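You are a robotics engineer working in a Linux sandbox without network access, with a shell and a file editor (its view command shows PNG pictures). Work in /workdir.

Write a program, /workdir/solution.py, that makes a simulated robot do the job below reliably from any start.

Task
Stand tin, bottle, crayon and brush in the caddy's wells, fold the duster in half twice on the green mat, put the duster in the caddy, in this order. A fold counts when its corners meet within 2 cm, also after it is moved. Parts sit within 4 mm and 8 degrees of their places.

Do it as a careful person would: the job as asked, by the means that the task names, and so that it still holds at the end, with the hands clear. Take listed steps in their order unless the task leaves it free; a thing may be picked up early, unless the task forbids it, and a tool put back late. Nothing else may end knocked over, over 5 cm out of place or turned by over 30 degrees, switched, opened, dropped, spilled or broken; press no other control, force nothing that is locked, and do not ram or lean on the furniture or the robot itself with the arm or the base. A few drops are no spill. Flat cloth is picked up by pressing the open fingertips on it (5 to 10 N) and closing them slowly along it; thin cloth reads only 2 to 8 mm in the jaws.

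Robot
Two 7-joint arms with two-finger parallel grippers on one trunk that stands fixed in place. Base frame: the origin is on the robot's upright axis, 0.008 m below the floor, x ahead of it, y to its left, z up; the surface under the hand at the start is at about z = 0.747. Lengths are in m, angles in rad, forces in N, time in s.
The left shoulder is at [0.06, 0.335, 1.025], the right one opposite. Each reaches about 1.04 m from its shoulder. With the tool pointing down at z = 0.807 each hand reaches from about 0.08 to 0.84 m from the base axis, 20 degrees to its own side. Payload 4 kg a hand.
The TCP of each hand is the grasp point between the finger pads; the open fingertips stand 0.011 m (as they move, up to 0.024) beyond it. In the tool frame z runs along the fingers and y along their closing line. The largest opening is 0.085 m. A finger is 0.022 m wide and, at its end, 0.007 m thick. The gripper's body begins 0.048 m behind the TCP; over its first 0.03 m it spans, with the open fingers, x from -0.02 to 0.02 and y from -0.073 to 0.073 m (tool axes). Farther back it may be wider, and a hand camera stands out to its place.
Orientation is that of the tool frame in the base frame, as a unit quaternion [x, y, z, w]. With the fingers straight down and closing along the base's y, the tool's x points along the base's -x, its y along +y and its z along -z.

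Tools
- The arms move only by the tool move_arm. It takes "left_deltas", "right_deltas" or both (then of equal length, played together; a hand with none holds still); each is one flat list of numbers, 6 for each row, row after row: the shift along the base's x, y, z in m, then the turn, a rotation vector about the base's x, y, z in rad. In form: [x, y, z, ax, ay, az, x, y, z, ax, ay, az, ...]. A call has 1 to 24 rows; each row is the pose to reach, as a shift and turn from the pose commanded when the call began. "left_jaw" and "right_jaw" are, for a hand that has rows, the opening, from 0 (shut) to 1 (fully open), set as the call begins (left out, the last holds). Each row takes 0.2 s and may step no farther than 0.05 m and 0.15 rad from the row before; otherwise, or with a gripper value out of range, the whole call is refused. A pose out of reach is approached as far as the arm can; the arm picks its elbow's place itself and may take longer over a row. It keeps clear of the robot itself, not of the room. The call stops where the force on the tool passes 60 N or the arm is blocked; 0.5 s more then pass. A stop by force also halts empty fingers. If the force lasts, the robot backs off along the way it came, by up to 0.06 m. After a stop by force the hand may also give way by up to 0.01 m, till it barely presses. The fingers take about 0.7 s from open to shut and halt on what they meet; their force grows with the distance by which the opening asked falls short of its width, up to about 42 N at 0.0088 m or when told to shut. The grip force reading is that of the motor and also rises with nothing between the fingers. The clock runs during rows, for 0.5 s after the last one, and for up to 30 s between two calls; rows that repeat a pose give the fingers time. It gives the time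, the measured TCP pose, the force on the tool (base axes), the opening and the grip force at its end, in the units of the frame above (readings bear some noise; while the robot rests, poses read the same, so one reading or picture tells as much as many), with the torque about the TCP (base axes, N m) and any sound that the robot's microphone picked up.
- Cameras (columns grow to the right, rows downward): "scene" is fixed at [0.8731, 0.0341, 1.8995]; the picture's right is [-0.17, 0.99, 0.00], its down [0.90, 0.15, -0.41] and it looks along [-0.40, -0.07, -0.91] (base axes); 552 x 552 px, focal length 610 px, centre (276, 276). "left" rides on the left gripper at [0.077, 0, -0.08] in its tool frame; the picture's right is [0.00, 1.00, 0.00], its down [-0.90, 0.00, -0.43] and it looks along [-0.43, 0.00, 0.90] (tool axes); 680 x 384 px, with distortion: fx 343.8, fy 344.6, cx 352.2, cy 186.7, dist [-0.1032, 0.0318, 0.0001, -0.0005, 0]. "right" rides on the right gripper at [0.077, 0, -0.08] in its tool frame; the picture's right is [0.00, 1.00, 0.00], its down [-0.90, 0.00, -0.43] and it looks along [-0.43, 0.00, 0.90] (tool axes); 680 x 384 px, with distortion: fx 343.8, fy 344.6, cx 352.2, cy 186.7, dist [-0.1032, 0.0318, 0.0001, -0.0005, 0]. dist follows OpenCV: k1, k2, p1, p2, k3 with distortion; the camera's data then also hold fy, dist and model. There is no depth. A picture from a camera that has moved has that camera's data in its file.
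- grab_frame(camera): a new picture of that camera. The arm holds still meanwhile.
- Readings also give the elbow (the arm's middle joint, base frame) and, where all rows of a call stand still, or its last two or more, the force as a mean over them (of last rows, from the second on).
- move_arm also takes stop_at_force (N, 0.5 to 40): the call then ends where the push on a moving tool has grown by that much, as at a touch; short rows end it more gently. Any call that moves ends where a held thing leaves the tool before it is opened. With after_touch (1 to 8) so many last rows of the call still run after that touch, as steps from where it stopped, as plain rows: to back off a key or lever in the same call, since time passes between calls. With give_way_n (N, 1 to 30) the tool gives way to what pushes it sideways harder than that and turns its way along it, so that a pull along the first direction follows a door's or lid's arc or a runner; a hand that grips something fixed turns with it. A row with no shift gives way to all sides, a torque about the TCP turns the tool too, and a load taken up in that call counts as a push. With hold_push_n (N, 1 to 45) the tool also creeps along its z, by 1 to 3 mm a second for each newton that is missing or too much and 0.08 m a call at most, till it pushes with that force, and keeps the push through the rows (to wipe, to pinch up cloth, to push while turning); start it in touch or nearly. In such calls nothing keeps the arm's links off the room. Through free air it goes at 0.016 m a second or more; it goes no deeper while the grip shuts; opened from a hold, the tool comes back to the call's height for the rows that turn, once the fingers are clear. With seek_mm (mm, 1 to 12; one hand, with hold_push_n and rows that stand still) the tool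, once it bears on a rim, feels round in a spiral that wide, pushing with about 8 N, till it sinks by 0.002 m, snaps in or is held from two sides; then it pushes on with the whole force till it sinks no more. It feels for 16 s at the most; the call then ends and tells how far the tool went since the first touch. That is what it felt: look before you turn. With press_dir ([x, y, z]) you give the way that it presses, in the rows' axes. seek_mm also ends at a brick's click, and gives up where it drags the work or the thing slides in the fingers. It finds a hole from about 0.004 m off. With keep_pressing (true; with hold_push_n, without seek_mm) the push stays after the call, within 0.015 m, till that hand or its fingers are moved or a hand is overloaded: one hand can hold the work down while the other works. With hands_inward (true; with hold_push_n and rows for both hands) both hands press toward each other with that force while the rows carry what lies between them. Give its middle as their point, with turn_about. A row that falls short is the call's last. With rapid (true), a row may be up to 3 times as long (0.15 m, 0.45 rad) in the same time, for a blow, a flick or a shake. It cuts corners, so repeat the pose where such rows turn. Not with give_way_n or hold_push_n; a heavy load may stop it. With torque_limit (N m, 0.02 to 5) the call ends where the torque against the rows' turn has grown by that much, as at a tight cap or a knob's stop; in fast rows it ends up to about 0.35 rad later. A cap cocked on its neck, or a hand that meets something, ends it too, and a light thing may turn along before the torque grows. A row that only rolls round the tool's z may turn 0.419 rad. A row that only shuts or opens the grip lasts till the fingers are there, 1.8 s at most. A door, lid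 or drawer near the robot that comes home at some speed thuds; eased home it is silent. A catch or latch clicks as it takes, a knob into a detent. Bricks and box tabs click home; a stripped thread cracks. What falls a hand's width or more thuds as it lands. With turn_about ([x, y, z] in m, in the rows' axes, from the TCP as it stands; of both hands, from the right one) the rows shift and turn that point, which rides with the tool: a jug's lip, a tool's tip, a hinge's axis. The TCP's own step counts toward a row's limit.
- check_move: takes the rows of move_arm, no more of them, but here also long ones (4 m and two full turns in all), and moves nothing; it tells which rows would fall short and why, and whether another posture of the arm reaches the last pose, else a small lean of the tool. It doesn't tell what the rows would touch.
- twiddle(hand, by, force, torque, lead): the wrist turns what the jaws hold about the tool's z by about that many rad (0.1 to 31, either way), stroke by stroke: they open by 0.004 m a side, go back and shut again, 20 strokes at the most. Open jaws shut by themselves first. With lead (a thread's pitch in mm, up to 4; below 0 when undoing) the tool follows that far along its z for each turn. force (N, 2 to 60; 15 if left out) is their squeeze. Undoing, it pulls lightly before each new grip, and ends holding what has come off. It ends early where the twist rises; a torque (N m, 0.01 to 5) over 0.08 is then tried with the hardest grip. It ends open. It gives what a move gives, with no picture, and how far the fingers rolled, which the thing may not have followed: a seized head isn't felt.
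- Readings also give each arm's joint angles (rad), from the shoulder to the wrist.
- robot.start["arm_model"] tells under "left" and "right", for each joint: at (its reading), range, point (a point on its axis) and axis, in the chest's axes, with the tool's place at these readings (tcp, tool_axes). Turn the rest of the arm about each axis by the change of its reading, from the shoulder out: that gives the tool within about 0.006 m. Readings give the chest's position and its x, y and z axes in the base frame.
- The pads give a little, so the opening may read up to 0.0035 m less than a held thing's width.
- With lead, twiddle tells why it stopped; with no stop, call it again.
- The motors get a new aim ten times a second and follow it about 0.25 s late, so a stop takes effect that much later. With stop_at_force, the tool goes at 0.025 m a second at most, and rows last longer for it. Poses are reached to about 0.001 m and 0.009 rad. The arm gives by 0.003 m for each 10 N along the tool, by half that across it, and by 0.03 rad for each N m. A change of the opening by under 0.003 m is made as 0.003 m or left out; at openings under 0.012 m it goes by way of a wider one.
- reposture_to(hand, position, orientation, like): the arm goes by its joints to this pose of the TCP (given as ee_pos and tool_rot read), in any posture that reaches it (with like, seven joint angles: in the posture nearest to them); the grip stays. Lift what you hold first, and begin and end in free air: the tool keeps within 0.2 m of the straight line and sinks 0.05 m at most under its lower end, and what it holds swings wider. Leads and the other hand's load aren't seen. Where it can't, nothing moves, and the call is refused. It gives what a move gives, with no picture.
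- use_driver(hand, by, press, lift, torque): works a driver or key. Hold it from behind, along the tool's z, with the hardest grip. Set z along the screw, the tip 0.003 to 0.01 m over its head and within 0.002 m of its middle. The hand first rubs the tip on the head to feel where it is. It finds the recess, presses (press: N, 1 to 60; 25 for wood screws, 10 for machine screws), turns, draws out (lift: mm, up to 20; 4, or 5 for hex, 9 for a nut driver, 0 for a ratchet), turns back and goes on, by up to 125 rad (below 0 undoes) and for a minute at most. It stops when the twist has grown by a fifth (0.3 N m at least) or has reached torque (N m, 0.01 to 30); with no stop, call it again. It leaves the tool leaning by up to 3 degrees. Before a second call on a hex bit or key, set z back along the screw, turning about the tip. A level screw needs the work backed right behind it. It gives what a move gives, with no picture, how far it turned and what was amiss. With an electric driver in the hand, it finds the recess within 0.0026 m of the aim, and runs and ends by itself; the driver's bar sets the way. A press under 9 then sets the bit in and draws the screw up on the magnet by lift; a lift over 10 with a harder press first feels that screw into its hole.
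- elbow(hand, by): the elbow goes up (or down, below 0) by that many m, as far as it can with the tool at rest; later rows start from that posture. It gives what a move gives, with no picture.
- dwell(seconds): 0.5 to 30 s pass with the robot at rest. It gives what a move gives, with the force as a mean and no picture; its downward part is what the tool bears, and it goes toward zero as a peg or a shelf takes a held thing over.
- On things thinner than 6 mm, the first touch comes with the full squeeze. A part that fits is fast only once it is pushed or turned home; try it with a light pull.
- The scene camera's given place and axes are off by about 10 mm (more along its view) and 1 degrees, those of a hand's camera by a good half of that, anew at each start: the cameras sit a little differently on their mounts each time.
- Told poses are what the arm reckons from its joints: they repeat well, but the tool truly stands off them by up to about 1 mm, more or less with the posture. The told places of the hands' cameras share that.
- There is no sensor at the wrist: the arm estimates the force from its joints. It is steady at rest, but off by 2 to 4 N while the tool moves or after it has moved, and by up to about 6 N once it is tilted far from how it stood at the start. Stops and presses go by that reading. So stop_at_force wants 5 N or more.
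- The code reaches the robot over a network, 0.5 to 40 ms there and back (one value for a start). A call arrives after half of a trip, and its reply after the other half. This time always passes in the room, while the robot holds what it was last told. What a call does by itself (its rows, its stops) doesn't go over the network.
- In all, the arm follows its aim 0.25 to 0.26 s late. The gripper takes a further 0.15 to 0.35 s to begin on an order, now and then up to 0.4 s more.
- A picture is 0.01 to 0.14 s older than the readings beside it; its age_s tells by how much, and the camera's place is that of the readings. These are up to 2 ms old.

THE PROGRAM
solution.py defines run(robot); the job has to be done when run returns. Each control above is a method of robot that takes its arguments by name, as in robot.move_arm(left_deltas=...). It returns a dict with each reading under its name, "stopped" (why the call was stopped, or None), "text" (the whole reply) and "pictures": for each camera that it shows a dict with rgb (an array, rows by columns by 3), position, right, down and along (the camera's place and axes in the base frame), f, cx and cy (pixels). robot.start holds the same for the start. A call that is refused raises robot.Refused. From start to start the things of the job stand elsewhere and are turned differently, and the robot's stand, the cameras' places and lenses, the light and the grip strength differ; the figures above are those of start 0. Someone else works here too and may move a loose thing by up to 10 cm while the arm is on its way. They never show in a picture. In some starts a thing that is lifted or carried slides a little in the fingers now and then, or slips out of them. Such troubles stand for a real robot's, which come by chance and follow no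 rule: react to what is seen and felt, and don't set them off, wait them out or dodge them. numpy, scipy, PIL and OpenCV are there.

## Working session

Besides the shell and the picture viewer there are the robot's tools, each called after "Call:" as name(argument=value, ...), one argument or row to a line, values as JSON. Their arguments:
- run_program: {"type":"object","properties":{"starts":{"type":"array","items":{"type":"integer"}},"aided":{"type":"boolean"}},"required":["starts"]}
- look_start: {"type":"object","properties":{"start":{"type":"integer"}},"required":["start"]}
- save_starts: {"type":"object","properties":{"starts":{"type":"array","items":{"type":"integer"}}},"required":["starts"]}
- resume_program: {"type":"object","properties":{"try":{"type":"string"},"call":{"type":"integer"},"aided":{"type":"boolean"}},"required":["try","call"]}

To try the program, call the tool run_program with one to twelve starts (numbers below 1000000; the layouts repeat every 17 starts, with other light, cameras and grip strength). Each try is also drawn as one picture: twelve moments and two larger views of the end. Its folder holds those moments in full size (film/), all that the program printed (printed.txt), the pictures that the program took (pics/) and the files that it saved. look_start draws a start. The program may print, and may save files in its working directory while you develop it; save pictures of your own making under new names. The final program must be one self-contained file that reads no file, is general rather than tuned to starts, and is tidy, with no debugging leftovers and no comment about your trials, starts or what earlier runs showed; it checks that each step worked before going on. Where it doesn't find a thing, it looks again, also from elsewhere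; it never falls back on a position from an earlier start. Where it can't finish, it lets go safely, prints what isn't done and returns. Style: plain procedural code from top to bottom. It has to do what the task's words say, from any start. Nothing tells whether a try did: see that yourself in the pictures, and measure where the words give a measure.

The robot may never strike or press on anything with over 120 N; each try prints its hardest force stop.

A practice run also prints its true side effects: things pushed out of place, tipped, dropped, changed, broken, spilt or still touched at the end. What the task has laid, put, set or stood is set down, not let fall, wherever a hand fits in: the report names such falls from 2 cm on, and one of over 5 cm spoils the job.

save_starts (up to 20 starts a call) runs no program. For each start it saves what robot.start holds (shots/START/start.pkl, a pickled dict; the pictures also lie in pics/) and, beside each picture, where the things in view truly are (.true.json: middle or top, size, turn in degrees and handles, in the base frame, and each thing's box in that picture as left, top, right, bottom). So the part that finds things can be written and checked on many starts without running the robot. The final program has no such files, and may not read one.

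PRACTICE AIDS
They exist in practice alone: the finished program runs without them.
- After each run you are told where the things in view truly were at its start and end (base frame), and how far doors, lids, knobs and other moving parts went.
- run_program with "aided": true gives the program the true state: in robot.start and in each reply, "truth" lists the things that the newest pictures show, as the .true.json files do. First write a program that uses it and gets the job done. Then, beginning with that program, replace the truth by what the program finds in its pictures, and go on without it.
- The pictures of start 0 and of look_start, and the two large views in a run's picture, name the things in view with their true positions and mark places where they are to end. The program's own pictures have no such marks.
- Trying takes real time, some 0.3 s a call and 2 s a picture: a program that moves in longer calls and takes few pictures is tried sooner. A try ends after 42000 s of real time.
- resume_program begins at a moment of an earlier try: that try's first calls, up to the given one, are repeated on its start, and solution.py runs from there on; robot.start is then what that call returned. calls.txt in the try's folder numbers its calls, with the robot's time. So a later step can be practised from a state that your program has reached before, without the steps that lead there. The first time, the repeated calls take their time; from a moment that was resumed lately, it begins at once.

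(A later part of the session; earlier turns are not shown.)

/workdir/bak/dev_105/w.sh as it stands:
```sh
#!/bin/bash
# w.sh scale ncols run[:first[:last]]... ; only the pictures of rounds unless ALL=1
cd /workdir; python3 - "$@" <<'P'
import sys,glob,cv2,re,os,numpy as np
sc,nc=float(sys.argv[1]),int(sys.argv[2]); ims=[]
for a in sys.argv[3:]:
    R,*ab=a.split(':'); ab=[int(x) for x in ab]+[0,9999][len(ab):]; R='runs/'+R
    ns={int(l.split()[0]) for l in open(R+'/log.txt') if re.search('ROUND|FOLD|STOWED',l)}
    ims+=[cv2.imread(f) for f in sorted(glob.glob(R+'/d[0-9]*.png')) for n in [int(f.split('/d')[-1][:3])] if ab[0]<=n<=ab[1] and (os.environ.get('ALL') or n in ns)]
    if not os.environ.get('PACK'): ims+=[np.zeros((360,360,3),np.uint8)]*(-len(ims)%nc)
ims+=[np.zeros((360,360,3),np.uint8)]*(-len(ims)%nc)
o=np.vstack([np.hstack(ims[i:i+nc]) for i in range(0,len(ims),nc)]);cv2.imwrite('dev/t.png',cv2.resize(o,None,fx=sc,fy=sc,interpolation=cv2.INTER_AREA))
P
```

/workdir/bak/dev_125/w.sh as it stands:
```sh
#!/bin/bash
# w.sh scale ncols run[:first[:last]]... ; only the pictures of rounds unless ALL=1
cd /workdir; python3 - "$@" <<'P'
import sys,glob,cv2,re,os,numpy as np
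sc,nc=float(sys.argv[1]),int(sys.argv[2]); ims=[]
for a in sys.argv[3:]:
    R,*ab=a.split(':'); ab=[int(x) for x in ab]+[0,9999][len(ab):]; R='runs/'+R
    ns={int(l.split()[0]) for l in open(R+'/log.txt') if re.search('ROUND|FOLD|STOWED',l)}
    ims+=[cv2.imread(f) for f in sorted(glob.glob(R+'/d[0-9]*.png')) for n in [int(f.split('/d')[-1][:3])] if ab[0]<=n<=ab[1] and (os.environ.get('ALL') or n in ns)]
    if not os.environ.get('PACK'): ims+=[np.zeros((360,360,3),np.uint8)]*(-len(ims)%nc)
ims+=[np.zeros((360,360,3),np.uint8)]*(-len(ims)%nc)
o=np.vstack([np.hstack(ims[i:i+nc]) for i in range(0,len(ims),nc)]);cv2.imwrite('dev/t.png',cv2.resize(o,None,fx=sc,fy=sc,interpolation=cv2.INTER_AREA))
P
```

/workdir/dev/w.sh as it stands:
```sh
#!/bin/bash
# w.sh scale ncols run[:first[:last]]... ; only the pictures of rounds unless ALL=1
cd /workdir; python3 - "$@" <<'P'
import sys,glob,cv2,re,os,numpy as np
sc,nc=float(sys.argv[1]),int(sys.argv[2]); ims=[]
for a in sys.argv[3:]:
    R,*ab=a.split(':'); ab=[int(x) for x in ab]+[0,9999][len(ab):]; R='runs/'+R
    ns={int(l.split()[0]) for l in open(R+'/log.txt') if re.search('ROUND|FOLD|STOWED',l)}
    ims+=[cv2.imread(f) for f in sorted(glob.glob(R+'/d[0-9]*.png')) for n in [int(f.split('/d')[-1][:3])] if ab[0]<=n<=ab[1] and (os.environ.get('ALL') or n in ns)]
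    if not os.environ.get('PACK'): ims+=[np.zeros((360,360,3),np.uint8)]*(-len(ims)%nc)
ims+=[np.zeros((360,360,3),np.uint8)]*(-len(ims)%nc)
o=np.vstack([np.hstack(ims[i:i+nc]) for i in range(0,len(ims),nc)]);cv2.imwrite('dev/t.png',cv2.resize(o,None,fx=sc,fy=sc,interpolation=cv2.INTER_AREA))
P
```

```bash
cd /workdir && for s in 170 171 172 173 174 175 176 179 183; do echo == $s; grep -E "FOLD2|nipped|raised|under|on pad|traced \[\[|lifted|FAN|LAID|STOWED|own " runs/125_start$s/log.txt | tail -11 | cut -c1-220; done
```

```text
== 170
124 FOLD2 [0.163 0.155] area 0.247 gaps [10, 3, 5, 3, 5, 7] z [8. 1. 5. 7.] [[3, -2, 8], [-3, 2, 1], [-1, 0, 5], [1, 0, 7]]
125    nipped [[-5, -1, 8], [-11, 1, 1], [-8, 1, 5], [-6, 1, 7]] [0.0036, 0.0848]
126    raised [[-45, -22, 8], [-51, -20, 1], [-48, -20, 5], [-46, -20, 7]] [0.0036, 0.0848]
128    under [[-47, -21, 8], [-51, -18, 1], [-49, -19, 5], [-47, -19, 7]] [0.0036, 0.0848]
129 on pad [20  5]
130    traced [[-47, -21, 8], [-51, -18, 1], [-49, -19, 5], [-47, -19, 7]] [0.0036, 0.0848]
132    lifted 0.00 [[-40, -27, 8], [-42, -26, 1], [-39, -26, 5], [-37, -26, 7]] [0.0851, 0.0029]
133 FAN [[24, 80, 195], [65, 44, 189], [41, 73, 193], [29, 80, 192]]
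133 LAID 0.0029
135 STOWED [0.156 0.162] area 0.246 gaps [24, 4, 19, 2, 5, 23] z [ 6. 18.  9.  7.] 0.105 off [-11  12   1] turn -8
135    own [[6, -3, 6], [-12, 9, 18], [1, -2, 9], [5, -4, 7]]
== 171
 71 FOLD2 [0.162 0.157] area 0.250 gaps [3, 2, 5, 1, 2, 3] z [4. 2. 6. 5.] [[0, 0, 4], [-1, -2, 2], [1, 2, 6], [0, 0, 5]]
 72    nipped [[-10, -4, 4], [-11, -6, 2], [-9, -1, 6], [-9, -4, 5]] [0.0032, 0.0852]
 73    raised [[-53, -22, 4], [-54, -24, 2], [-53, -19, 6], [-53, -23, 5]] [0.0032, 0.0852]
 75    under [[-54, -21, 4], [-55, -23, 2], [-53, -17, 6], [-53, -21, 4]] [0.0032, 0.0852]
 76 on pad [20  8]
 77    traced [[-54, -21, 4], [-55, -23, 2], [-53, -17, 6], [-53, -21, 5]] [0.0032, 0.0852]
 79    lifted 0.00 [[-44, -28, 3], [-45, -29, 2], [-46, -23, 5], [-44, -28, 5]] [0.0852, 0.0028]
 80 FAN [[41, 86, 206], [38, 78, 200], [35, 84, 196], [38, 79, 196]]
 80 LAID 0.0028
 82 STOWED [0.155 0.16 ] area 0.243 gaps [11, 3, 11, 3, 3, 8] z [7. 8. 5. 6.] 0.101 off [-7 10  1] turn -8
 82    own [[3, -2, 7], [-5, 6, 8], [1, -4, 5], [1, 0, 6]]
== 172
127 FOLD2 [0.164 0.154] area 0.244 gaps [8, 4, 5, 1, 4, 9] z [ 5. -0.  2.  4.] [[2, 0, 5], [-5, 0, 0], [0, 2, 2], [3, -1, 4]]
128    nipped [[-3, -1, 6], [-9, 0, 0], [-5, 1, 2], [-2, -2, 4]] [0.0036, 0.0852]
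129    raised [[-38, -19, 6], [-45, -19, 0], [-41, -17, 2], [-37, -21, 4]] [0.0036, 0.0852]
131    under [[-41, -18, 5], [-46, -19, 0], [-42, -17, 2], [-39, -20, 4]] [0.0036, 0.0852]
132 on pad [22  4]
133    traced [[-41, -18, 5], [-46, -19, 0], [-42, -17, 2], [-39, -21, 4]] [0.0036, 0.0852]
135    lifted 0.00 [[-37, -22, 5], [-41, -23, 0], [-36, -21, 2], [-33, -24, 5]] [0.0852, 0.0028]
136 FAN [[-24, 89, 203], [2, 77, 187], [-10, 88, 197], [-16, 86, 197]]
136 LAID 0.0028
138 STOWED [0.156 0.161] area 0.244 gaps [16, 2, 15, 1, 2, 16] z [5. 9. 7. 6.] 0.1 off [-6 10  1] turn -8
138    own [[3, -2, 5], [-10, 7, 9], [2, -3, 7], [4, -2, 6]]
== 173
 91 FOLD2 [0.162 0.159] area 0.251 gaps [8, 9, 4, 8, 6, 7] z [2. 2. 1. 6.] [[4, -2, 2], [-3, 2, 2], [2, 3, 1], [-3, -4, 6]]
 92    nipped [[2, -2, 2], [-4, 3, 2], [0, 3, 1], [-7, -3, 6]] [0.0024, 0.0852]
 93    raised [[-26, -46, 2], [-29, -39, 2], [-25, -39, 1], [-35, -45, 6]] [0.002, 0.0852]
 95    under [[-28, -38, 2], [-31, -32, 2], [-27, -32, 1], [-37, -39, 6]] [0.002, 0.0852]
 96 on pad [21 34]
 97    traced [[-28, -38, 2], [-32, -31, 2], [-27, -30, 1], [-36, -38, 6]] [0.002, 0.0852]
 99    lifted 0.00 [[-28, -37, 2], [-31, -29, 2], [-27, -28, 1], [-37, -39, 6]] [0.0852, 0.0028]
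100 FAN [[11, 105, 207], [20, 104, 193], [25, 107, 196], [5, 96, 199]]
100 LAID 0.0028
102 STOWED [0.166 0.165] area 0.253 gaps [20, 113, 3, 113, 24, 112] z [6. 6. 6. 5.] 0.098 off [-8 -3  1] turn -8
102    own [[10, -31, 6], [-11, -27, 6], [-14, -26, 6], [15, 83, 5]]
== 174
134 FOLD2 [0.166 0.158] area 0.253 gaps [1, 3, 2, 2, 2, 3] z [2. 1. 0. 3.] [[0, 1, 2], [-1, 1, 1], [1, -1, 0], [0, -1, 3]]
135    nipped [[-2, -2, 2], [-3, -2, 1], [-2, -4, 0], [-3, -4, 3]] [0.0037, 0.0851]
136    raised [[-38, -31, 2], [-39, -31, 1], [-37, -32, 0], [-38, -33, 3]] [0.0032, 0.0851]
138    under [[-38, -30, 2], [-39, -29, 1], [-38, -31, 0], [-40, -30, 3]] [0.0032, 0.0851]
139 on pad [17 14]
140    traced [[-38, -30, 2], [-39, -29, 1], [-38, -31, 0], [-40, -30, 3]] [0.0032, 0.0851]
142    lifted 0.00 [[-33, -33, 2], [-34, -33, 1], [-32, -34, 0], [-36, -33, 3]] [0.0851, 0.0028]
143 FAN [[11, 108, 234], [19, 106, 232], [28, 116, 243], [3, 101, 227]]
143 LAID 0.0028
145 STOWED [0.151 0.165] area 0.242 gaps [10, 101, 6, 104, 15, 100] z [5. 8. 7. 5.] 0.097 off [ -6 -13   1] turn 4
145    own [[9, -28, 5], [0, -24, 8], [-6, -25, 7], [-3, 77, 5]]
== 175
 71 FOLD2 [0.165 0.158] area 0.252 gaps [6, 12, 9, 6, 12, 3] z [ 3.  5. 14.  2.] [[4, -1, 3], [-2, 0, 5], [-1, 1, 14], [-2, 0, 2]]
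 72    nipped [[-2, -1, 3], [-8, 1, 4], [-6, 2, 13], [-7, 0, 2]] [0.0036, 0.085]
 73    raised [[-34, -19, 2], [-40, -16, 4], [-38, -14, 13], [-40, -17, 2]] [0.0032, 0.085]
 75    under [[-39, -18, 2], [-44, -17, 5], [-45, -15, 12], [-43, -17, 2]] [0.0032, 0.085]
 76 on pad [18 -3]
 77    traced [[-39, -19, 2], [-44, -17, 5], [-45, -15, 13], [-44, -18, 2]] [0.0032, 0.085]
 79    lifted 0.00 [[-34, -24, 2], [-41, -22, 5], [-42, -19, 13], [-39, -22, 2]] [0.0853, 0.0029]
 80 FAN [[41, 79, 207], [24, 85, 201], [20, 88, 200], [55, 58, 194]]
 80 LAID 0.0029
 82 STOWED [0.156 0.156] area 0.237 gaps [8, 12, 5, 14, 7, 7] z [13.  8.  7. 10.] 0.09 off [-5  8  1] turn -3
 82    own [[6, -2, 13], [-1, 1, 8], [2, -4, 7], [-6, 5, 10]]
== 176
134 FOLD2 [0.166 0.159] area 0.255 gaps [7, 12, 1, 6, 7, 12] z [4. 2. 1. 6.] [[-3, 1, 4], [3, 3, 2], [4, 2, 1], [-5, -5, 6]]
135    nipped [[-6, -2, 4], [1, 0, 2], [2, -1, 1], [-8, -7, 6]] [0.004, 0.0851]
136    raised [[-23, -62, 4], [-15, -52, 2], [-15, -53, 1], [-27, -67, 5]] [0.0029, 0.0851]
138    under [[-21, -56, 4], [-15, -46, 2], [-14, -47, 1], [-25, -61, 6]] [0.0029, 0.0851]
139 on pad [17 36]
140    traced [[-21, -56, 4], [-15, -46, 2], [-14, -47, 1], [-24, -62, 6]] [0.0029, 0.0851]
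142    lifted 0.00 [[-16, -62, 4], [-9, -52, 2], [-9, -53, 1], [-19, -67, 7]] [0.0848, 0.0029]
143 FAN [[-21, 104, 234], [-3, 111, 222], [13, 114, 218], [-19, 93, 226]]
143 LAID 0.0029
145 STOWED [0.161 0.169] area 0.253 gaps [19, 32, 9, 7, 26, 26] z [ 7. 14. 12.  6.] 0.091 off [-4 -8  1] turn 2
145    own [[9, 1, 7], [-8, -5, 14], [-16, -2, 12], [15, 6, 6]]
== 179
 74 FOLD2 [0.162 0.159] area 0.253 gaps [4, 7, 3, 5, 2, 9] z [ 2.  1. -0.  4.] [[0, 0, 2], [0, 4, 1], [1, 1, 0], [0, -5, 4]]
 75    nipped [[-1, -4, 2], [0, 1, 1], [1, -1, 0], [-4, -8, 4]] [0.0016, 0.0852]
 76    raised [[-30, -50, 2], [-26, -42, 1], [-25, -45, 0], [-32, -54, 5]] [0.0016, 0.0852]
 78    under [[-29, -46, 2], [-26, -37, 1], [-25, -40, 0], [-32, -50, 4]] [0.0016, 0.0852]
 79 on pad [11 31]
 80    traced [[-29, -46, 2], [-26, -37, 1], [-25, -40, 0], [-32, -50, 4]] [0.0016, 0.0852]
 82    lifted 0.00 [[-23, -52, 2], [-21, -44, 1], [-20, -44, 0], [-27, -55, 4]] [0.0848, 0.0029]
 83 FAN [[-53, 68, 208], [-46, 67, 189], [-38, 71, 192], [-59, 70, 214]]
 83 LAID 0.0029
 85 STOWED [0.169 0.16 ] area 0.254 gaps [14, 26, 6, 7, 20, 20] z [7. 7. 7. 5.] 0.092 off [-7 -3  1] turn -0
 85    own [[8, -1, 7], [-7, -3, 7], [-13, -2, 7], [12, 5, 5]]
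== 183
 96 FOLD2 [0.161 0.16 ] area 0.252 gaps [1, 3, 9, 9, 8, 10] z [1. 1. 5. 6.] [[-1, 3, 1], [-2, 5, 1], [2, -3, 5], [0, -5, 6]]
 97    nipped [[-3, 3, 1], [-4, 4, 1], [0, -6, 5], [-3, -6, 5]] [0.0019, 0.0852]
 98    raised [[-25, -35, 1], [-26, -33, 1], [-23, -46, 3], [-28, -46, 4]] [0.0016, 0.0852]
100    under [[-26, -32, 1], [-27, -31, 1], [-25, -44, 4], [-30, -45, 5]] [0.0016, 0.0852]
101 on pad [ 7 41]
102    traced [[-26, -32, 1], [-27, -31, 1], [-25, -44, 4], [-29, -45, 5]] [0.0016, 0.0852]
104    lifted 0.00 [[-20, -39, 1], [-20, -38, 1], [-19, -50, 4], [-27, -49, 5]] [0.0852, 0.0032]
105 FAN [[16, 120, 236], [13, 111, 226], [4, 106, 241], [-6, 99, 232]]
105 LAID 0.0032
107 STOWED [0.156 0.173] area 0.254 gaps [7, 3, 17, 24, 23, 19] z [ 9. 11.  7.  6.] 0.088 off [ 0 -6  1] turn 4
107    own [[-13, -1, 9], [-7, -4, 11], [10, 1, 7], [10, 4, 6]]
```

```bash
cd /workdir && ALL=1 dev/w.sh 0.48 11 125_start171:71:82 125_start173:91:102 125_start174:134:145 125_start176:134:145 125_start179:74:85 125_start183:96:107 125_start170:124:135; cat bak/h_fold_loose.py | sed -n '/^def take_folded/,/^def stow_duster/p'
```

```text
(no output)
```

View /workdir/dev/t.png

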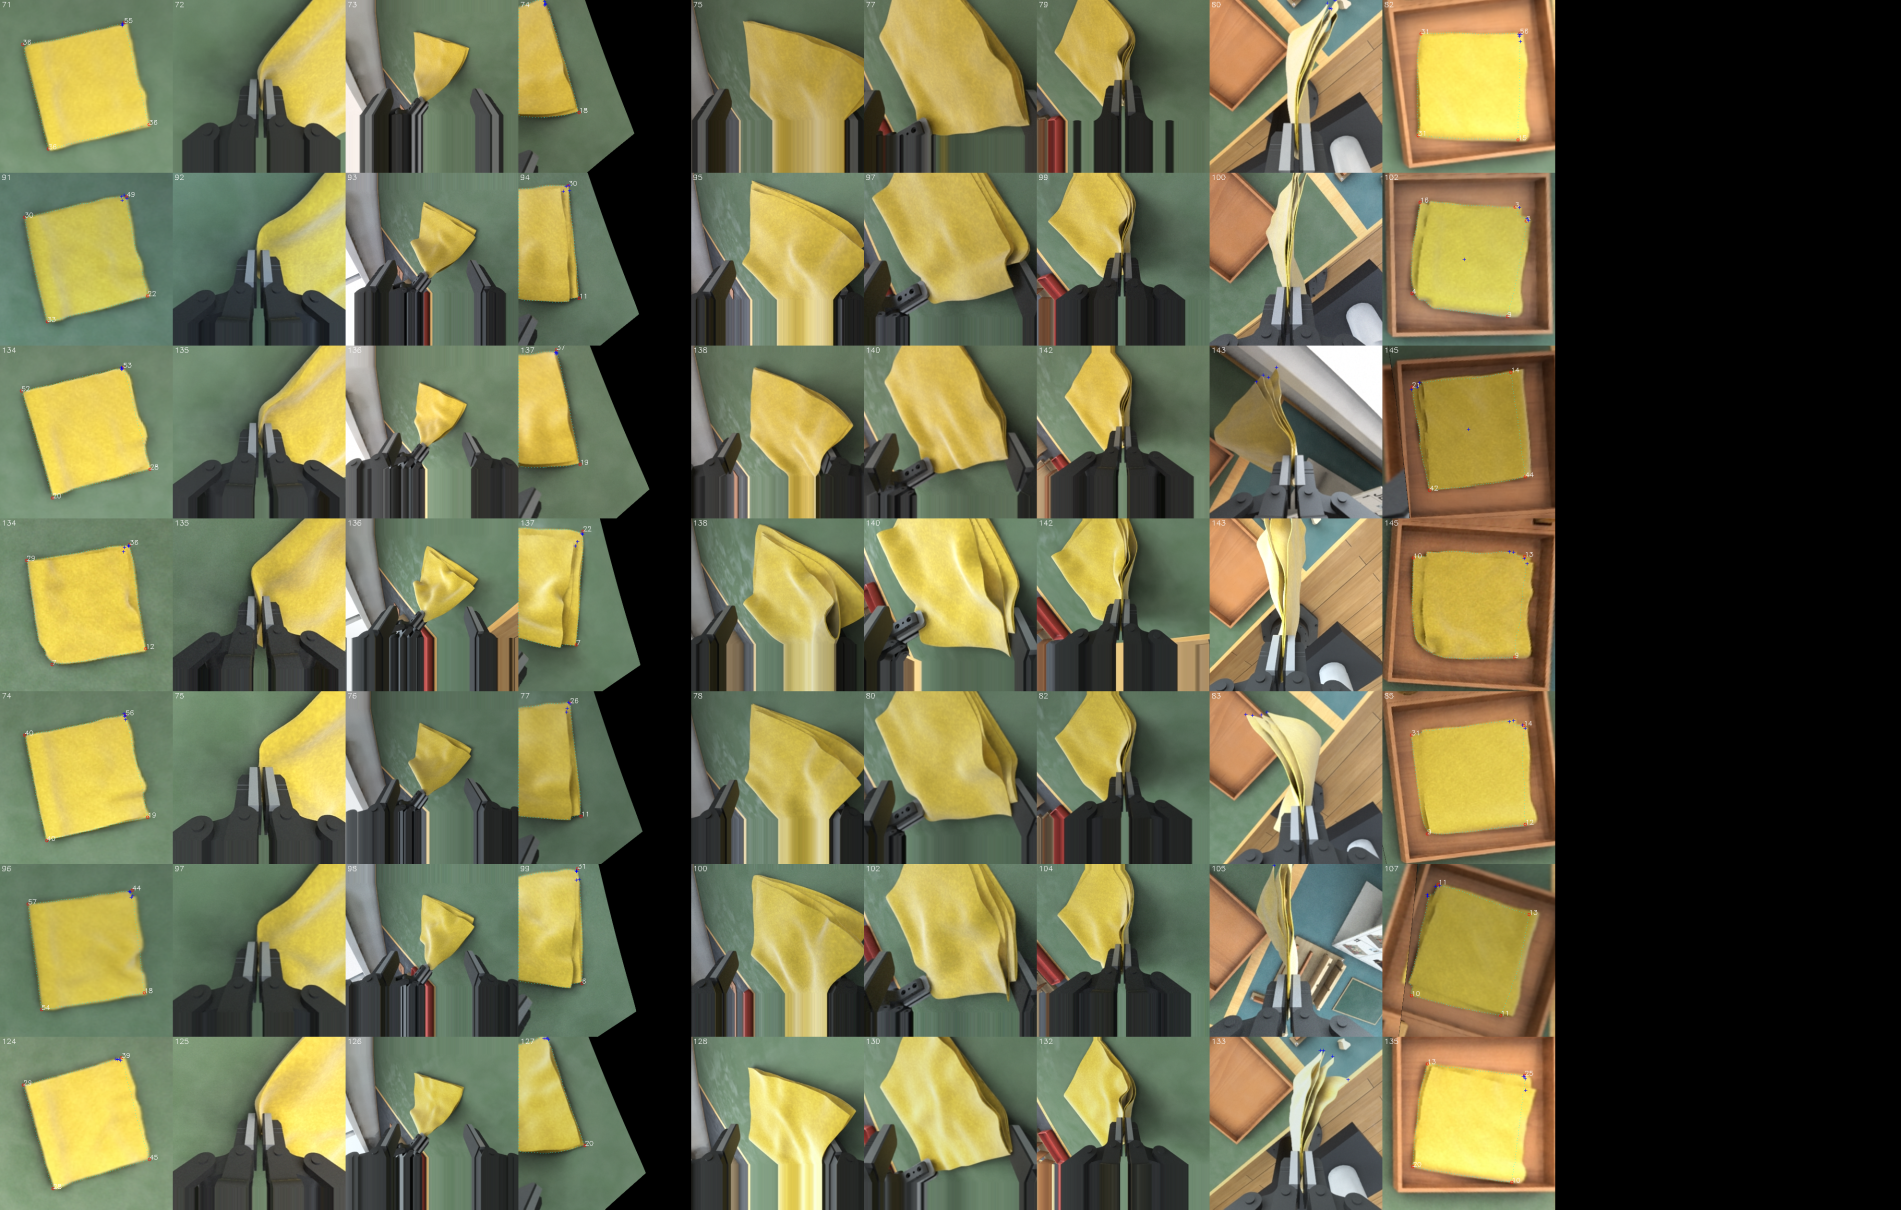

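```bash
cd /workdir && ls -l --time-style=full-iso bak/*.py; sed -n '/^def fold_again/,/^def put_duster_away/p' bak/h_fold_loose.py | sed -n '45,200p'; ls -ld --time-style=full-iso runs/0[89]* runs/10[0-9]_* | awk '{print $7, $9}' | cut -c1-8,19- | tr '\n' ';'
```

```text
-rw-r--r-- 1 agent agent  6770 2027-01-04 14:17:16.769529517 +0000 bak/g_air_T.py
-rw-r--r-- 1 agent agent 16151 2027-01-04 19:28:18.090043866 +0000 bak/h_fold_loose.py
-rw-r--r-- 1 agent agent 13860 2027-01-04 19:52:01.469731695 +0000 bak/h_fold_mid.py
    oc('away', 'left')  # DBG
    return True


def take_creases(sight, crease):
    """Raise the folded duster's closed corner with the left hand, run a finger of the right under the creases to their end, and close on it.

    Tells whether both hands hold."""
    way = np.cross(UP, crease)
    out, along, slant = unit(crease + way), unit(way - crease), (turn(0.15 * UP) @ way, turn(0.15 * UP) @ crease)
    closed, corner = farthest(sight["line"], -along), farthest(sight["line"], out)
    oc = S['oc'] = watcher(farthest(sight["line"], along), way)  # DBG
    park("left")
    waiting = corner - 0.06 * way + 0.07 * crease
    reposture("right", *scoop_pose(waiting, *slant, 0.13), like=[0.9, 0.6, 0.0, 2.0, -1.0, -0.5, -1.4])
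    if not (go("right", *scoop_pose(waiting, *slant, 0.08), JAW) and nip_corner("left", closed, -along, -out)):
        return False
    held, axes = closed - 0.005 * crease, turn(0.65 * np.cross(way, UP)) @ tool_axes(bearing(-out) - 0.15)
    go("left", *reaching_pose("left", held, 0.07, axes), speed=0.05, wait=1)
    line = read_duster([look("right")], corner, 0.12)["line"]
    if not (len(line) and holds_cloth("left")):
        return False
    corner = farthest(line, out)
    edge = heading(bearing(corner - held))
    entry, spot = held + 0.05 * edge - 0.014 * crease, corner - 0.022 * out
    if not move(speed=0.06, right=[scoop_pose(place, *slant, height) for place, height in (
            (entry + 0.06 * crease + 0.03 * way, 0.02), (entry + 0.05 * crease, 0.002), (entry, 0.002), (entry, 0.002),
            (corner - 0.045 * edge - 0.018 * crease, 0.002))]):
        shift("right", 0.04 * way + 0.01 * crease + 0.003 * UP, speed=0.08)
        return False
    go("left", *reaching_pose("left", held - 0.026 * along, 0.008, axes), speed=0.05)
    move(speed=0.04, wait=1, right=[scoop_pose(spot - 0.012 * way, *slant), scoop_pose(spot, along, out)])
    print('on pad', mm(corner_on_pad("right", out) or 0)); oc('traced', 'right')  # DBG
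    scoop_jaws("right", spot, along, out, 0.0)
    return all(map(holds_cloth, HANDS))


def take_loose_corners():
    """Swing the duster, held at both ends of its creases, toward the right arm; run that hand on along the hems and close it on all four corners.

    Gives the way that these point, or None."""
    pivot, held = [at_height(fingertips(hand), 0) for hand in HANDS]
    oc = S['oc']  # DBG
    for spin in np.arange(-0.3, -1.0, -0.05):
        way = heading(wrist_yaw("right") - np.pi / 4 + spin)
        hem, spot = np.cross(UP, way), pivot + turn(spin * UP) @ (held - pivot)
        corner, along, out = spot + (SIDE / 2 - 0.016) * hem + 0.016 * way, unit(hem - way), unit(hem + way)
        if in_reach("right", *scoop_pose(corner + 0.02 * out, along, out, width=0.0)):
            break
    swing = [scoop_pose(pivot + turn(part * UP) @ (held - pivot), *[turn((part - spin - np.pi / 2) * UP) @ each for each in (along, out)], 0.004, 0.0)
             for part in (0.5 * spin, spin)]
    if not (move(speed=0.06, right=swing) and holds_cloth("right")):
        return None
    oc('swung %.2f' % spin, 'right', 0.1)  # DBG
    scoop_jaws("right", spot, out, -along, 0.05)
    oc('opened', 'right', 0.1)  # DBG
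    move(speed=0.04, wait=1, right=[scoop_pose(spot + ahead * hem - 0.004 * way, turn(angle * UP) @ hem, turn(angle * UP) @ way, width=0.05)
                                    for ahead, angle in ((0.002, -0.5), (0.006, -0.2), (0.02, 0.1))])
    oc('rounded', 'right', 0.1)  # DBG
    edge = corner_of("right", corner - 0.05 * hem, hem, way)
    if edge is None:
        return None
    corner += (edge - corner) @ way * way
    go("right", *scoop_pose(corner - 0.06 * hem - 0.022 * way, hem, way, width=0.05), speed=0.05, wait=1)
    oc('halfway', 'right', 0.1)  # DBG
    corner = corner_of("right", corner, hem, way)
    if corner is None:
        return None
    spot = corner - 0.026 * out
    move(speed=0.04, wait=1, right=[scoop_pose(spot - 0.012 * hem - 0.003 * way, hem, way, width=0.05), scoop_pose(spot, along, out, width=0.05)])
    print('on pad', mm(corner_on_pad("right", out) or 0)); oc('traced', 'right')  # DBG
    scoop_jaws("right", spot, along, out, 0.0)
    set_jaw("left", 0.016)
    shift("left", -0.04 * way + 0.03 * UP, speed=0.06)
    park("left")
    if not (holds_cloth("right") and carry_cloth(["right"], [(spot - 0.025 * out, 0.045, 0.0, 0.5 * along)], speed=0.06, wait=1)):
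        return None
    view = look("right")
    left_lying = sample(colours(view)["cloth"], project(view, level_grid(spot - 0.004 * out, 0.008, 0.002, 0.001))).mean()
    oc('lifted %.2f' % left_lying, 'right', 0.1)  # DBG
    if left_lying > 0.3:
        go("right", *scoop_pose(spot, along, out, 0.006, 0.0), speed=0.06)
        return None
    return out


def lay_in_tray(out):
    """Hang the folded duster from the held corner, which points along `out`, and draw it into the tray over a corner of the rim.

    Tells whether it lies there as it was folded."""
    hold, length, tray = at_height(fingertips("right"), 0), SIDE / np.sqrt(2) - 0.028, placed(S["caddy"], TRAY)
    direction = max((heading(S["caddy"][2] + quarter * np.pi / 4) for quarter in (1, 3)), key=lambda each: each @ out)
    lifts = [(hold - back * out, height, 0.0, roll * np.cross(UP, out)) for back, height, roll in (
        (0.01, 0.07, 0.4), (0.09, length, 0.1), (0.1, length + 0.1, 0.0))]
    spin = wrap(bearing(direction) - bearing(out))
    if not (carry_cloth(["right"], lifts, speed=0.08, wait=2) and lay_out(
            ["right"], spin, tray + 0.072 * direction + 0.006 * np.cross(UP, direction), direction, length, roll=0.4, floor=TRAY_FLOOR + 0.002, over=0.08)):
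        return False
    print('LAID', opening('right'))  # DBG
    release(["right"], 0.025 * direction)
    sight = see_duster(tray)
    size, reach = bounds(sight, direction)[2], np.abs(local(S["caddy"], sight["line"]) - TRAY)[:, :2].max()
    print('STOWED', size.round(3), 'area %.3f' % (sight["area"] / SIDE ** 2), gaps(), round(reach, 3), 'off', mm(local([*tray[:2], bearing(direction)], bounds(sight, direction)[0])), 'turn %.0f' % np.degrees(wrap(bearing(bounds(sight, direction)[1]) - S["caddy"][2], np.pi / 2)))  # DBG
    print('   own', own(direction))  # DBG
    return np.abs(size - SIDE / 2).max() < 0.025 and reach < TRAY_HALF + 0.008


def stow_duster(sight, crease):
    """Take the twice folded duster off the mat and lay it in the tray. Tells whether it lies there as it was folded."""
    for _ in range(4):
        check_caddy([0, 0, CADDY_TOP])
        sight = see_duster(sight["line"].mean(0))
        _, crease, size = bounds(sight, crease)
        print('FOLD2', size.round(3), 'area %.3f' % (sight["area"] / SIDE ** 2), gaps(), own(np.cross(UP, crease)))  # DBG
        if np.abs(size - SIDE / 2).max() > 0.018:
            return False
        out = take_loose_corners() if take_creases(sight, crease) else None
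        if out is not None:
            return lay_in_tray(out)
        put_down()
    return False


def put_duster_away():
09:14:48 runs/080_start2;09:19:02 runs/081_start2;09:22:35 runs/082_start2;09:26:35 runs/083_start2;09:31:38 runs/084_start2;09:35:26 runs/085_start2;09:42:31 runs/086_start2;09:46:34 runs/087_start2;09:52:09 runs/088_start2;10:00:19 runs/089_start2;10:05:48 runs/090_start2;10:09:59 runs/091_start2;10:11:59 runs/092_start2;10:14:29 runs/093_start2;10:17:33 runs/094_start2;10:23:02 runs/095_start2;10:26:18 runs/096_start2;10:29:41 runs/097_start2;10:39:15 runs/098_start2;10:51:22 runs/099_start2;10:57:01 runs/100_start2;11:01:07 runs/101_start2;11:41:06 runs/102_start4;12:10:51 runs/103_start12;12:30:12 runs/104_start2;13:24:11 runs/105_start119;13:38:06 runs/105_start120;13:39:15 runs/105_start121;13:17:29 runs/105_start122;13:36:36 runs/105_start123;12:59:42 runs/105_start124;13:43:39 runs/105_start125;13:39:55 runs/105_start126;13:19:21 runs/105_start127;12:59:09 runs/105_start131;13:37:57 runs/105_start132;13:43:31 runs/105_start133;14:04:01 runs/106_start131;14:15:54 runs/107_start131;14:27:43 runs/108_start131;14:41:37 runs/109_start131;
```

```bash
cd /workdir && for r in runs/11[4-9]_* runs/12[0-4]_*; do echo "== $r"; grep -E "FOLD2|swung|opened|rounded|halfway|on pad|traced|lifted|stage|STOWED|own " $r/log.txt | cut -c1-170; done; for s in 105_start131 110_start142 110_start145 110_start147 110_start140 110_start137 113_start152 113_start153 113_start154 113_start157 113_start159; do echo "== $s"; grep -E "FOLD1|FOLD2|raised|on pad|STOWED" runs/$s/log.txt | tail -5| cut -c1-130; done
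```

```text
== runs/114_start157
  1 stage 72 [[-21, 89, 3], [-36, 104, 3], [-36, 106, 4], [-44, 96, 1]]
  2 stage 195 [[51, 53, 107], [48, 64, 89], [12, 98, 100], [76, 4, 52]]
  3 stage 297 [[58, 41, 208], [56, 51, 191], [40, 83, 204], [71, -21, 146]]
  4 stage 309 [[57, 41, 220], [55, 51, 203], [37, 84, 216], [71, -19, 159]]
  5 stage 314 [[68, -3, 232], [70, 9, 215], [68, 43, 237], [30, -65, 145]]
  6 stage 234 [[69, 2, 151], [70, 13, 134], [67, 51, 156], [36, -63, 66]]
  7 stage 211 [[68, 4, 128], [68, 17, 111], [66, 53, 132], [43, -56, 45]]
  8 stage 202 [[65, 9, 117], [65, 21, 100], [61, 62, 121], [29, -52, 34]]
  9 stage 199 [[66, 11, 114], [65, 24, 97], [60, 64, 117], [23, -54, 33]]
 10 stage 187 [[64, 8, 99], [59, 20, 80], [56, 63, 100], [1, -53, 28]]
 11 stage 105 [[-5, 50, 6], [-30, 61, 6], [-30, 67, 6], [-89, -43, 6]]
 12 stage 34 [[-55, 91, 6], [-74, 103, 6], [-72, 109, 7], [-105, -58, 6]]
 13 stage 20 [[-56, 91, 6], [-76, 104, 6], [-73, 109, 7], [-107, -58, 6]]
 15 STOWED [0.165 0.161] area 0.249 gaps [23, 170, 6, 157, 25, 163] z [6. 6. 7. 6.] 0.095 off [-9  3  1] turn -5
 15    own [[22, 30, 6], [2, 42, 6], [5, 48, 7], [-29, -119, 6]]
== runs/115_start159
  1 stage 73 [[-55, 102, 8], [-56, 98, 1], [-52, 101, 8], [-48, 94, 7]]
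  2 stage 195 [[16, 87, 92], [47, 41, 77], [26, 88, 94], [17, 82, 95]]
  3 stage 298 [[23, 84, 200], [46, 20, 180], [36, 80, 200], [23, 80, 202]]
  4 stage 309 [[23, 85, 212], [46, 19, 191], [36, 81, 212], [23, 80, 214]]
  5 stage 306 [[17, 87, 202], [44, 53, 189], [28, 85, 201], [17, 82, 204]]
  6 stage 226 [[17, 88, 123], [45, 52, 109], [27, 84, 121], [18, 82, 124]]
  7 stage 204 [[14, 89, 101], [43, 54, 87], [23, 86, 99], [14, 83, 102]]
  8 stage 196 [[19, 85, 91], [51, 36, 79], [30, 83, 91], [19, 80, 93]]
  9 stage 192 [[19, 84, 87], [51, 38, 75], [30, 82, 87], [19, 79, 88]]
 10 stage 180 [[16, 76, 70], [41, 41, 60], [31, 72, 70], [17, 71, 71]]
 11 stage 106 [[-71, 83, 20], [-62, 27, 15], [-61, 91, 21], [-68, 79, 20]]
 12 stage 34 [[-93, 94, 10], [-82, 33, 6], [-85, 99, 10], [-91, 89, 8]]
 13 stage 20 [[-94, 93, 10], [-84, 32, 6], [-86, 98, 10], [-92, 89, 8]]
 15 STOWED [0.158 0.162] area 0.248 gaps [61, 11, 65, 4, 9, 57] z [10.  6. 10.  8.] 0.09 off [-3 -2  1] turn 6
 15    own [[-5, 15, 10], [6, -46, 6], [3, 20, 10], [-3, 11, 8]]
== runs/116_start159
  1 stage 60 [[-33, 101, 9], [-32, 98, 1], [-29, 101, 8], [-25, 94, 6]]
  2 stage 101 [[9, 101, 13], [19, 96, 7], [17, 102, 14], [17, 94, 17]]
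  3 stage 142 [[-23, 98, 49], [31, 91, 43], [-16, 97, 46], [-14, 94, 48]]
  4 stage 198 [[24, 84, 101], [46, 15, 81], [40, 78, 102], [26, 76, 101]]
  5 stage 248 [[22, 81, 150], [43, 22, 130], [40, 73, 150], [26, 72, 150]]
== runs/117_start157
  1 stage 60 [[2, 91, 2], [-11, 104, 3], [-12, 106, 4], [-18, 96, 1]]
  2 stage 100 [[32, 90, 35], [26, 102, 17], [24, 104, 17], [34, 92, 3]]
  3 stage 142 [[3, 84, 63], [-7, 93, 43], [-23, 90, 44], [71, 73, 23]]
  4 stage 198 [[5, 82, 116], [-14, 100, 106], [-40, 92, 108], [13, 63, 54]]
  5 stage 247 [[-2, 82, 163], [-14, 99, 155], [-43, 92, 159], [4, 61, 101]]
== runs/118_start159
  2 FOLD2 [0.16 0.16] gaps [9, 8, 7, 10, 3, 10] z [9. 1. 6. 5.]
  4 on pad [16 34]
  5    traced [[-50, -16, 9], [-53, -17, 1], [-47, -18, 7], [-48, -25, 6]] [0.0039, 0.0852]
  6    swung -0.35 [[-1, -99, 6], [-4, -91, 1], [1, -93, 6], [-3, -109, 5]] [0.0036, 0.0027]
  7    opened [[-3, -93, 7], [-4, -87, 1], [1, -90, 8], [-5, -105, 6]] [0.0036, 0.0849]
  9    halfway [[-10, -70, 7], [-12, -66, 1], [-6, -68, 7], [-10, -82, 6]] [0.0036, 0.0849]
 11 on pad [40 44]
 12    traced [[-23, -50, 10], [-24, -48, 1], [-18, -48, 5], [-22, -62, 9]] [0.0036, 0.0849]
 14    lifted 1.00 [[-57, -60, 71], [-23, -41, 1], [-39, -56, 52], [-52, -69, 64]] [0.0852, 0.0021]
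== runs/119_start159
  2 FOLD2 [0.16  0.161] gaps [9, 8, 7, 10, 3, 10] z [9. 1. 6. 5.]
  4 on pad [12 34]
  5    traced [[-42, -18, 9], [-45, -19, 1], [-39, -20, 7], [-41, -28, 6]] [0.0033, 0.0852]
  6    swung -0.35 [[-6, -70, 9], [-9, -70, 1], [-3, -72, 6], [-7, -79, 6]] [0.0033, 0.0033]
  7    opened [[-7, -71, 9], [-9, -70, 1], [-4, -73, 7], [-8, -80, 6]] [0.0033, 0.0501]
  8    rounded [[-16, -52, 9], [-18, -54, 1], [-13, -56, 7], [-16, -61, 6]] [0.0033, 0.0501]
 10    halfway [[-57, -6, 9], [-59, -8, 1], [-53, -8, 7], [-55, -14, 6]] [0.0033, 0.0501]
 12 on pad [35 44]
 13    traced [[-63, -3, 13], [-63, -5, 1], [-60, -5, 11], [-61, -11, 11]] [0.0033, 0.0501]
 15    lifted 0.94 [[-87, -15, 55], [-62, -4, 1], [-83, -17, 52], [-84, -23, 51]] [0.0852, 0.0015]
== runs/120_start159
  2 FOLD2 [0.159 0.16 ] gaps [9, 8, 7, 10, 3, 10] z [9. 1. 6. 5.]
  7    lifted 0.56 [[-42, -18, 9], [-43, -21, 1], [-37, -22, 6], [-41, -28, 6]] [0.0852, 0.0024]
== runs/121_start159
  2 FOLD2 [0.16 0.16] gaps [9, 7, 7, 10, 4, 10] z [9. 1. 6. 5.]
  7    lifted 0.03 [[-54, -16, 9], [-57, -20, 1], [-51, -21, 6], [-53, -27, 6]] [0.0852, 0.0024]
  9 stage 241 [[-10, 30, 113], [16, 21, 112], [-4, 35, 111], [-5, 33, 121]]
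 11 stage 249 [[0, 53, 126], [27, 42, 127], [8, 54, 126], [6, 52, 135]]
 12 stage 135 [[-3, 59, 21], [23, 51, 16], [8, 54, 12], [-4, 58, 27]]
 13 stage 124 [[16, 45, 6], [64, 28, 24], [59, 29, 25], [15, 47, 9]]
 14 stage 78 [[72, 37, 6], [99, 20, 8], [92, 36, 6], [70, 40, 6]]
 15 stage 22 [[106, 37, 6], [126, 20, 9], [120, 36, 6], [106, 38, 6]]
 17 STOWED [0.167 0.165] area 0.252 gaps [25, 14, 16, 1, 13, 26] z [ 6. 10.  6.  6.] 0.102 off [21  5  1] turn 14
 17    own [[9, 0, 6], [-15, 6, 10], [-4, -6, 6], [10, -1, 6]]
== runs/122_start159
  1 stage 297 [[22, 85, 199], [45, 16, 179], [35, 81, 199], [22, 81, 201]]
  2 stage 306 [[21, 87, 203], [52, 31, 189], [31, 85, 204], [21, 80, 204]]
  3 stage 181 [[-3, 97, 82], [47, 71, 73], [4, 94, 78], [4, 88, 79]]
  4 stage 106 [[46, 92, 28], [75, 81, 30], [57, 93, 24], [50, 86, 28]]
  5 stage 19 [[77, 101, 6], [96, 91, 12], [81, 101, 7], [76, 96, 7]]
  7 STOWED [0.163 0.161] area 0.252 gaps [23, 6, 20, 5, 4, 22] z [ 6. 13.  7.  7.] 0.094 off [ 0 14  1] turn -4
  7    own [[6, -4, 6], [-14, 6, 13], [2, -4, 7], [6, 1, 7]]
== runs/123_start157
  1 stage 297 [[58, 41, 208], [55, 51, 190], [38, 83, 203], [71, -17, 147]]
  2 stage 314 [[41, 93, 259], [31, 98, 233], [15, 112, 247], [2, -62, 148]]
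  3 stage 187 [[-19, 81, 107], [-58, 49, 87], [-71, 38, 93], [-11, -58, 22]]
  4 stage 106 [[41, 69, 23], [39, 85, 19], [17, 81, 6], [87, -62, 1]]
  5 stage 19 [[68, 87, 11], [79, 102, 7], [70, 108, 6], [140, -91, 28]]
  7 STOWED [0.161 0.182] area 0.264 gaps [18, 211, 10, 192, 21, 203] z [11.  7.  6. 28.] 0.111 off [-12  17   1] turn -0
  7    own [[21, -36, 11], [10, -50, 7], [18, -57, 6], [-50, 143, 28]]
== runs/124_start159
  1 stage 215 [[17, 88, 115], [48, 33, 98], [27, 89, 116], [17, 82, 117]]
  2 stage 89 [[-2, 111, 13], [39, 97, 8], [14, 108, 8], [6, 100, 8]]
  3 stage 298 [[19, 82, 199], [37, 35, 178], [28, 86, 201], [13, 78, 197]]
  4 stage 305 [[15, 88, 202], [40, 53, 187], [20, 88, 200], [13, 81, 200]]
  5 stage 181 [[14, 78, 71], [41, 33, 60], [26, 78, 72], [15, 72, 71]]
  6 stage 106 [[-76, 81, 25], [-64, 22, 9], [-56, 56, 16], [-75, 77, 28]]
  7 stage 20 [[-99, 91, 9], [-86, 29, 6], [-90, 94, 11], [-97, 84, 8]]
  9 STOWED [0.158 0.163] area 0.249 gaps [62, 12, 65, 5, 10, 57] z [ 9.  6. 11.  8.] 0.091 off [-4 -2  1] turn 8
  9    own [[-6, 16, 9], [7, -46, 6], [4, 19, 11], [-4, 10, 8]]
== 105_start131
 46 FOLD1 [0.162 0.324] area 0.502 gaps [317, 312, 5, 5, 318, 311] z [1. 4. 9. 2.]
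 60 FOLD2 [0.162 0.159] area 0.255 gaps [9, 9, 13, 5, 6, 5] z [1. 5. 5. 2.] [[3, 0, 1], [-6, 2, 5], [6, -3, 5], [-3, 0, 2]]
 62    raised [[-22, -46, 1], [-36, -49, 6], [-26, -54, 5], [-28, -45, 2]] [0.0017, 0.0847]
 65 on pad [21 35]
 70 STOWED [0.166 0.157] area 0.252 gaps [14, 14, 17, 3, 13, 11] z [ 6. 11.  9.  7.] 0.101 off [16 13  1] turn 2
== 110_start142
 69 FOLD1 [0.162 0.322] area 0.497 gaps [311, 314, 2, 5, 313, 313] z [1. 1. 1. 1.]
 83 FOLD2 [0.161 0.16 ] area 0.253 gaps [4, 9, 2, 6, 4, 9] z [5. 1. 1. 8.] [[0, 1, 5], [0, 2, 1], [2, 1, 1], [-2, -4, 8]]
 85    raised [[-28, -49, 5], [-24, -43, 1], [-23, -43, 1], [-32, -54, 8]] [0.0015, 0.0853]
 88 on pad [ 7 28]
 93 STOWED [0.157 0.162] area 0.249 gaps [10, 18, 2, 8, 10, 18] z [10.  6.  6. 13.] 0.098 off [11 11  1] turn 2
== 110_start145
 63 FOLD1 [0.162 0.323] area 0.498 gaps [315, 316, 9, 19, 317, 315] z [1. 4. 0. 1.]
 77 FOLD2 [0.163 0.16 ] area 0.252 gaps [6, 5, 8, 4, 4, 6] z [3. 1. 0. 4.] [[2, 0, 3], [-1, 5, 1], [1, -3, 0], [-2, -1, 4]]
 79    raised [[-46, -21, 3], [-48, -18, 1], [-45, -25, 0], [-50, -18, 3]] [0.0032, 0.0851]
 82 on pad 0
 87 STOWED [0.157 0.163] area 0.248 gaps [4, 10, 2, 6, 4, 10] z [7. 7. 5. 8.] 0.095 off [16 -3  1] turn 5
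== 110_start147
 60 FOLD1 [0.165 0.329] area 0.515 gaps [7, 9, 311, 309, 317, 304] z [ 6.  2. -0.  3.]
 74 FOLD2 [0.164 0.161] area 0.257 gaps [6, 3, 6, 4, 1, 4] z [3. 1. 4. 3.] [[2, 2, 3], [-4, 0, 1], [2, 1, 4], [0, -2, 3]]
 76    raised [[-52, -20, 2], [-58, -23, 1], [-54, -20, 4], [-54, -24, 3]] [0.0035, 0.0848]
 79 on pad [12 13]
 84 STOWED [0.153 0.161] area 0.238 gaps [8, 2, 4, 7, 7, 2] z [8. 6. 9. 8.] 0.099 off [23  2  1] turn 3
== 110_start140
 84 FOLD1 [0.162 0.331] area 0.501 gaps [30, 4, 305, 318, 322, 302] z [0. 2. 0. 0.]
 98 FOLD2 [0.237 0.142] area 0.255 gaps [24, 45, 180, 157, 200, 137] z [0. 0. 0. 2.] [[24, -91, 0], [31, -68, 0], [-28, 102, 0], [
== 110_start137
104 FOLD1 [0.161 0.331] area 0.497 gaps [317, 309, 9, 24, 326, 300] z [-0.  2.  5.  3.]
118 FOLD2 [0.177 0.156] area 0.248 gaps [44, 12, 18, 24, 32, 20] z [-0.  6.  3.  1.] [[9, -24, 0], [-11, 16, 6], [5, 9, 3], [-2, -
== 113_start152
 62 FOLD1 [0.164 0.321] area 0.502 gaps [309, 315, 5, 3, 313, 312] z [ 1.  1. -0. -0.]
 76 FOLD2 [0.162 0.159] area 0.255 gaps [6, 7, 4, 2, 7, 6] z [ 7.  1. -0.  7.] [[1, 0, 7], [-1, 2, 1], [1, -2, 0], [-1, 0, 7]]
 78    raised [[-46, -25, 6], [-48, -24, 1], [-46, -28, 0], [-48, -25, 7]] [0.0029, 0.0853]
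 81 on pad [15 14]
 86 STOWED [0.158 0.161] area 0.248 gaps [6, 7, 2, 5, 7, 8] z [12.  6.  5. 11.] 0.096 off [-8 -7  1] turn 5
== 113_start153
 92 FOLD1 [0.161 0.328] area 0.502 gaps [6, 4, 309, 311, 315, 305] z [0. 0. 0. 0.]
106 FOLD2 [0.165 0.155] area 0.248 gaps [2, 4, 5, 11, 8, 9] z [7. 5. 1. 0.] [[4, -2, 7], [2, -2, 5], [-1, 1, 1], [-4, 3, 0]]
108    raised [[-39, -26, 7], [-40, -25, 5], [-42, -23, 1], [-46, -22, 0]] [0.0027, 0.0848]
111 on pad [19  7]
116 STOWED [0.153 0.163] area 0.243 gaps [3, 7, 7, 6, 8, 7] z [11. 11.  5.  5.] 0.095 off [-11  -5   1] turn 2
== 113_start154
 61 FOLD1 [0.162 0.325] area 0.501 gaps [4, 9, 314, 309, 317, 306] z [6. 4. 1. 5.]
 75 FOLD2 [0.165 0.158] area 0.255 gaps [2, 3, 7, 7, 6, 6] z [4. 3. 5. 4.] [[2, -3, 4], [-1, -3, 3], [1, 3, 5], [-2, 3, 4]]
 77    raised [[-42, -29, 4], [-44, -31, 2], [-43, -24, 5], [-46, -24, 4]] [0.004, 0.0853]
 80 on pad [22  8]
 85 STOWED [0.161 0.16 ] area 0.245 gaps [5, 1, 12, 13, 15, 10] z [10.  8.  9.  9.] 0.091 off [-6 -3  1] turn 6
== 113_start157
 52 FOLD1 [0.161 0.337] area 0.502 gaps [314, 314, 12, 18, 325, 303] z [1. 7. 1. 2.]
 66 FOLD2 [0.164 0.162] area 0.253 gaps [16, 14, 4, 19, 17, 10] z [1. 1. 2. 1.] [[3, -12, 1], [1, 5, 1], [5, 5, 2], [-9, 3, 1]]
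 68    raised [[-25, -69, 2], [-24, -52, 1], [-21, -51, 2], [-35, -52, 1]] [0.002, 0.0848]
 71 on pad [22 13]
 76 STOWED [0.164 0.16 ] area 0.248 gaps [24, 170, 8, 155, 25, 163] z [6. 6. 7. 6.] 0.094 off [-10   2   1] turn -5
== 113_start159
 78 FOLD1 [0.159 0.329] area 0.491 gaps [313, 309, 9, 12, 319, 303] z [2. 1. 8. 5.]
 92 FOLD2 [0.16  0.156] area 0.242 gaps [12, 10, 7, 10, 5, 14] z [10.  1.  6.  5.] [[3, 1, 10], [-5, 4, 1], [1, 2, 6], [1, -8, 5]]
 94    raised [[-38, -26, 9], [-46, -24, 1], [-40, -26, 6], [-40, -35, 5]] [0.0027, 0.0852]
 97 on pad [22 10]
102 STOWED [0.159 0.163] area 0.250 gaps [63, 11, 65, 6, 10, 57] z [10.  6. 11.  8.] 0.091 off [-3 -2  1] turn 6
```

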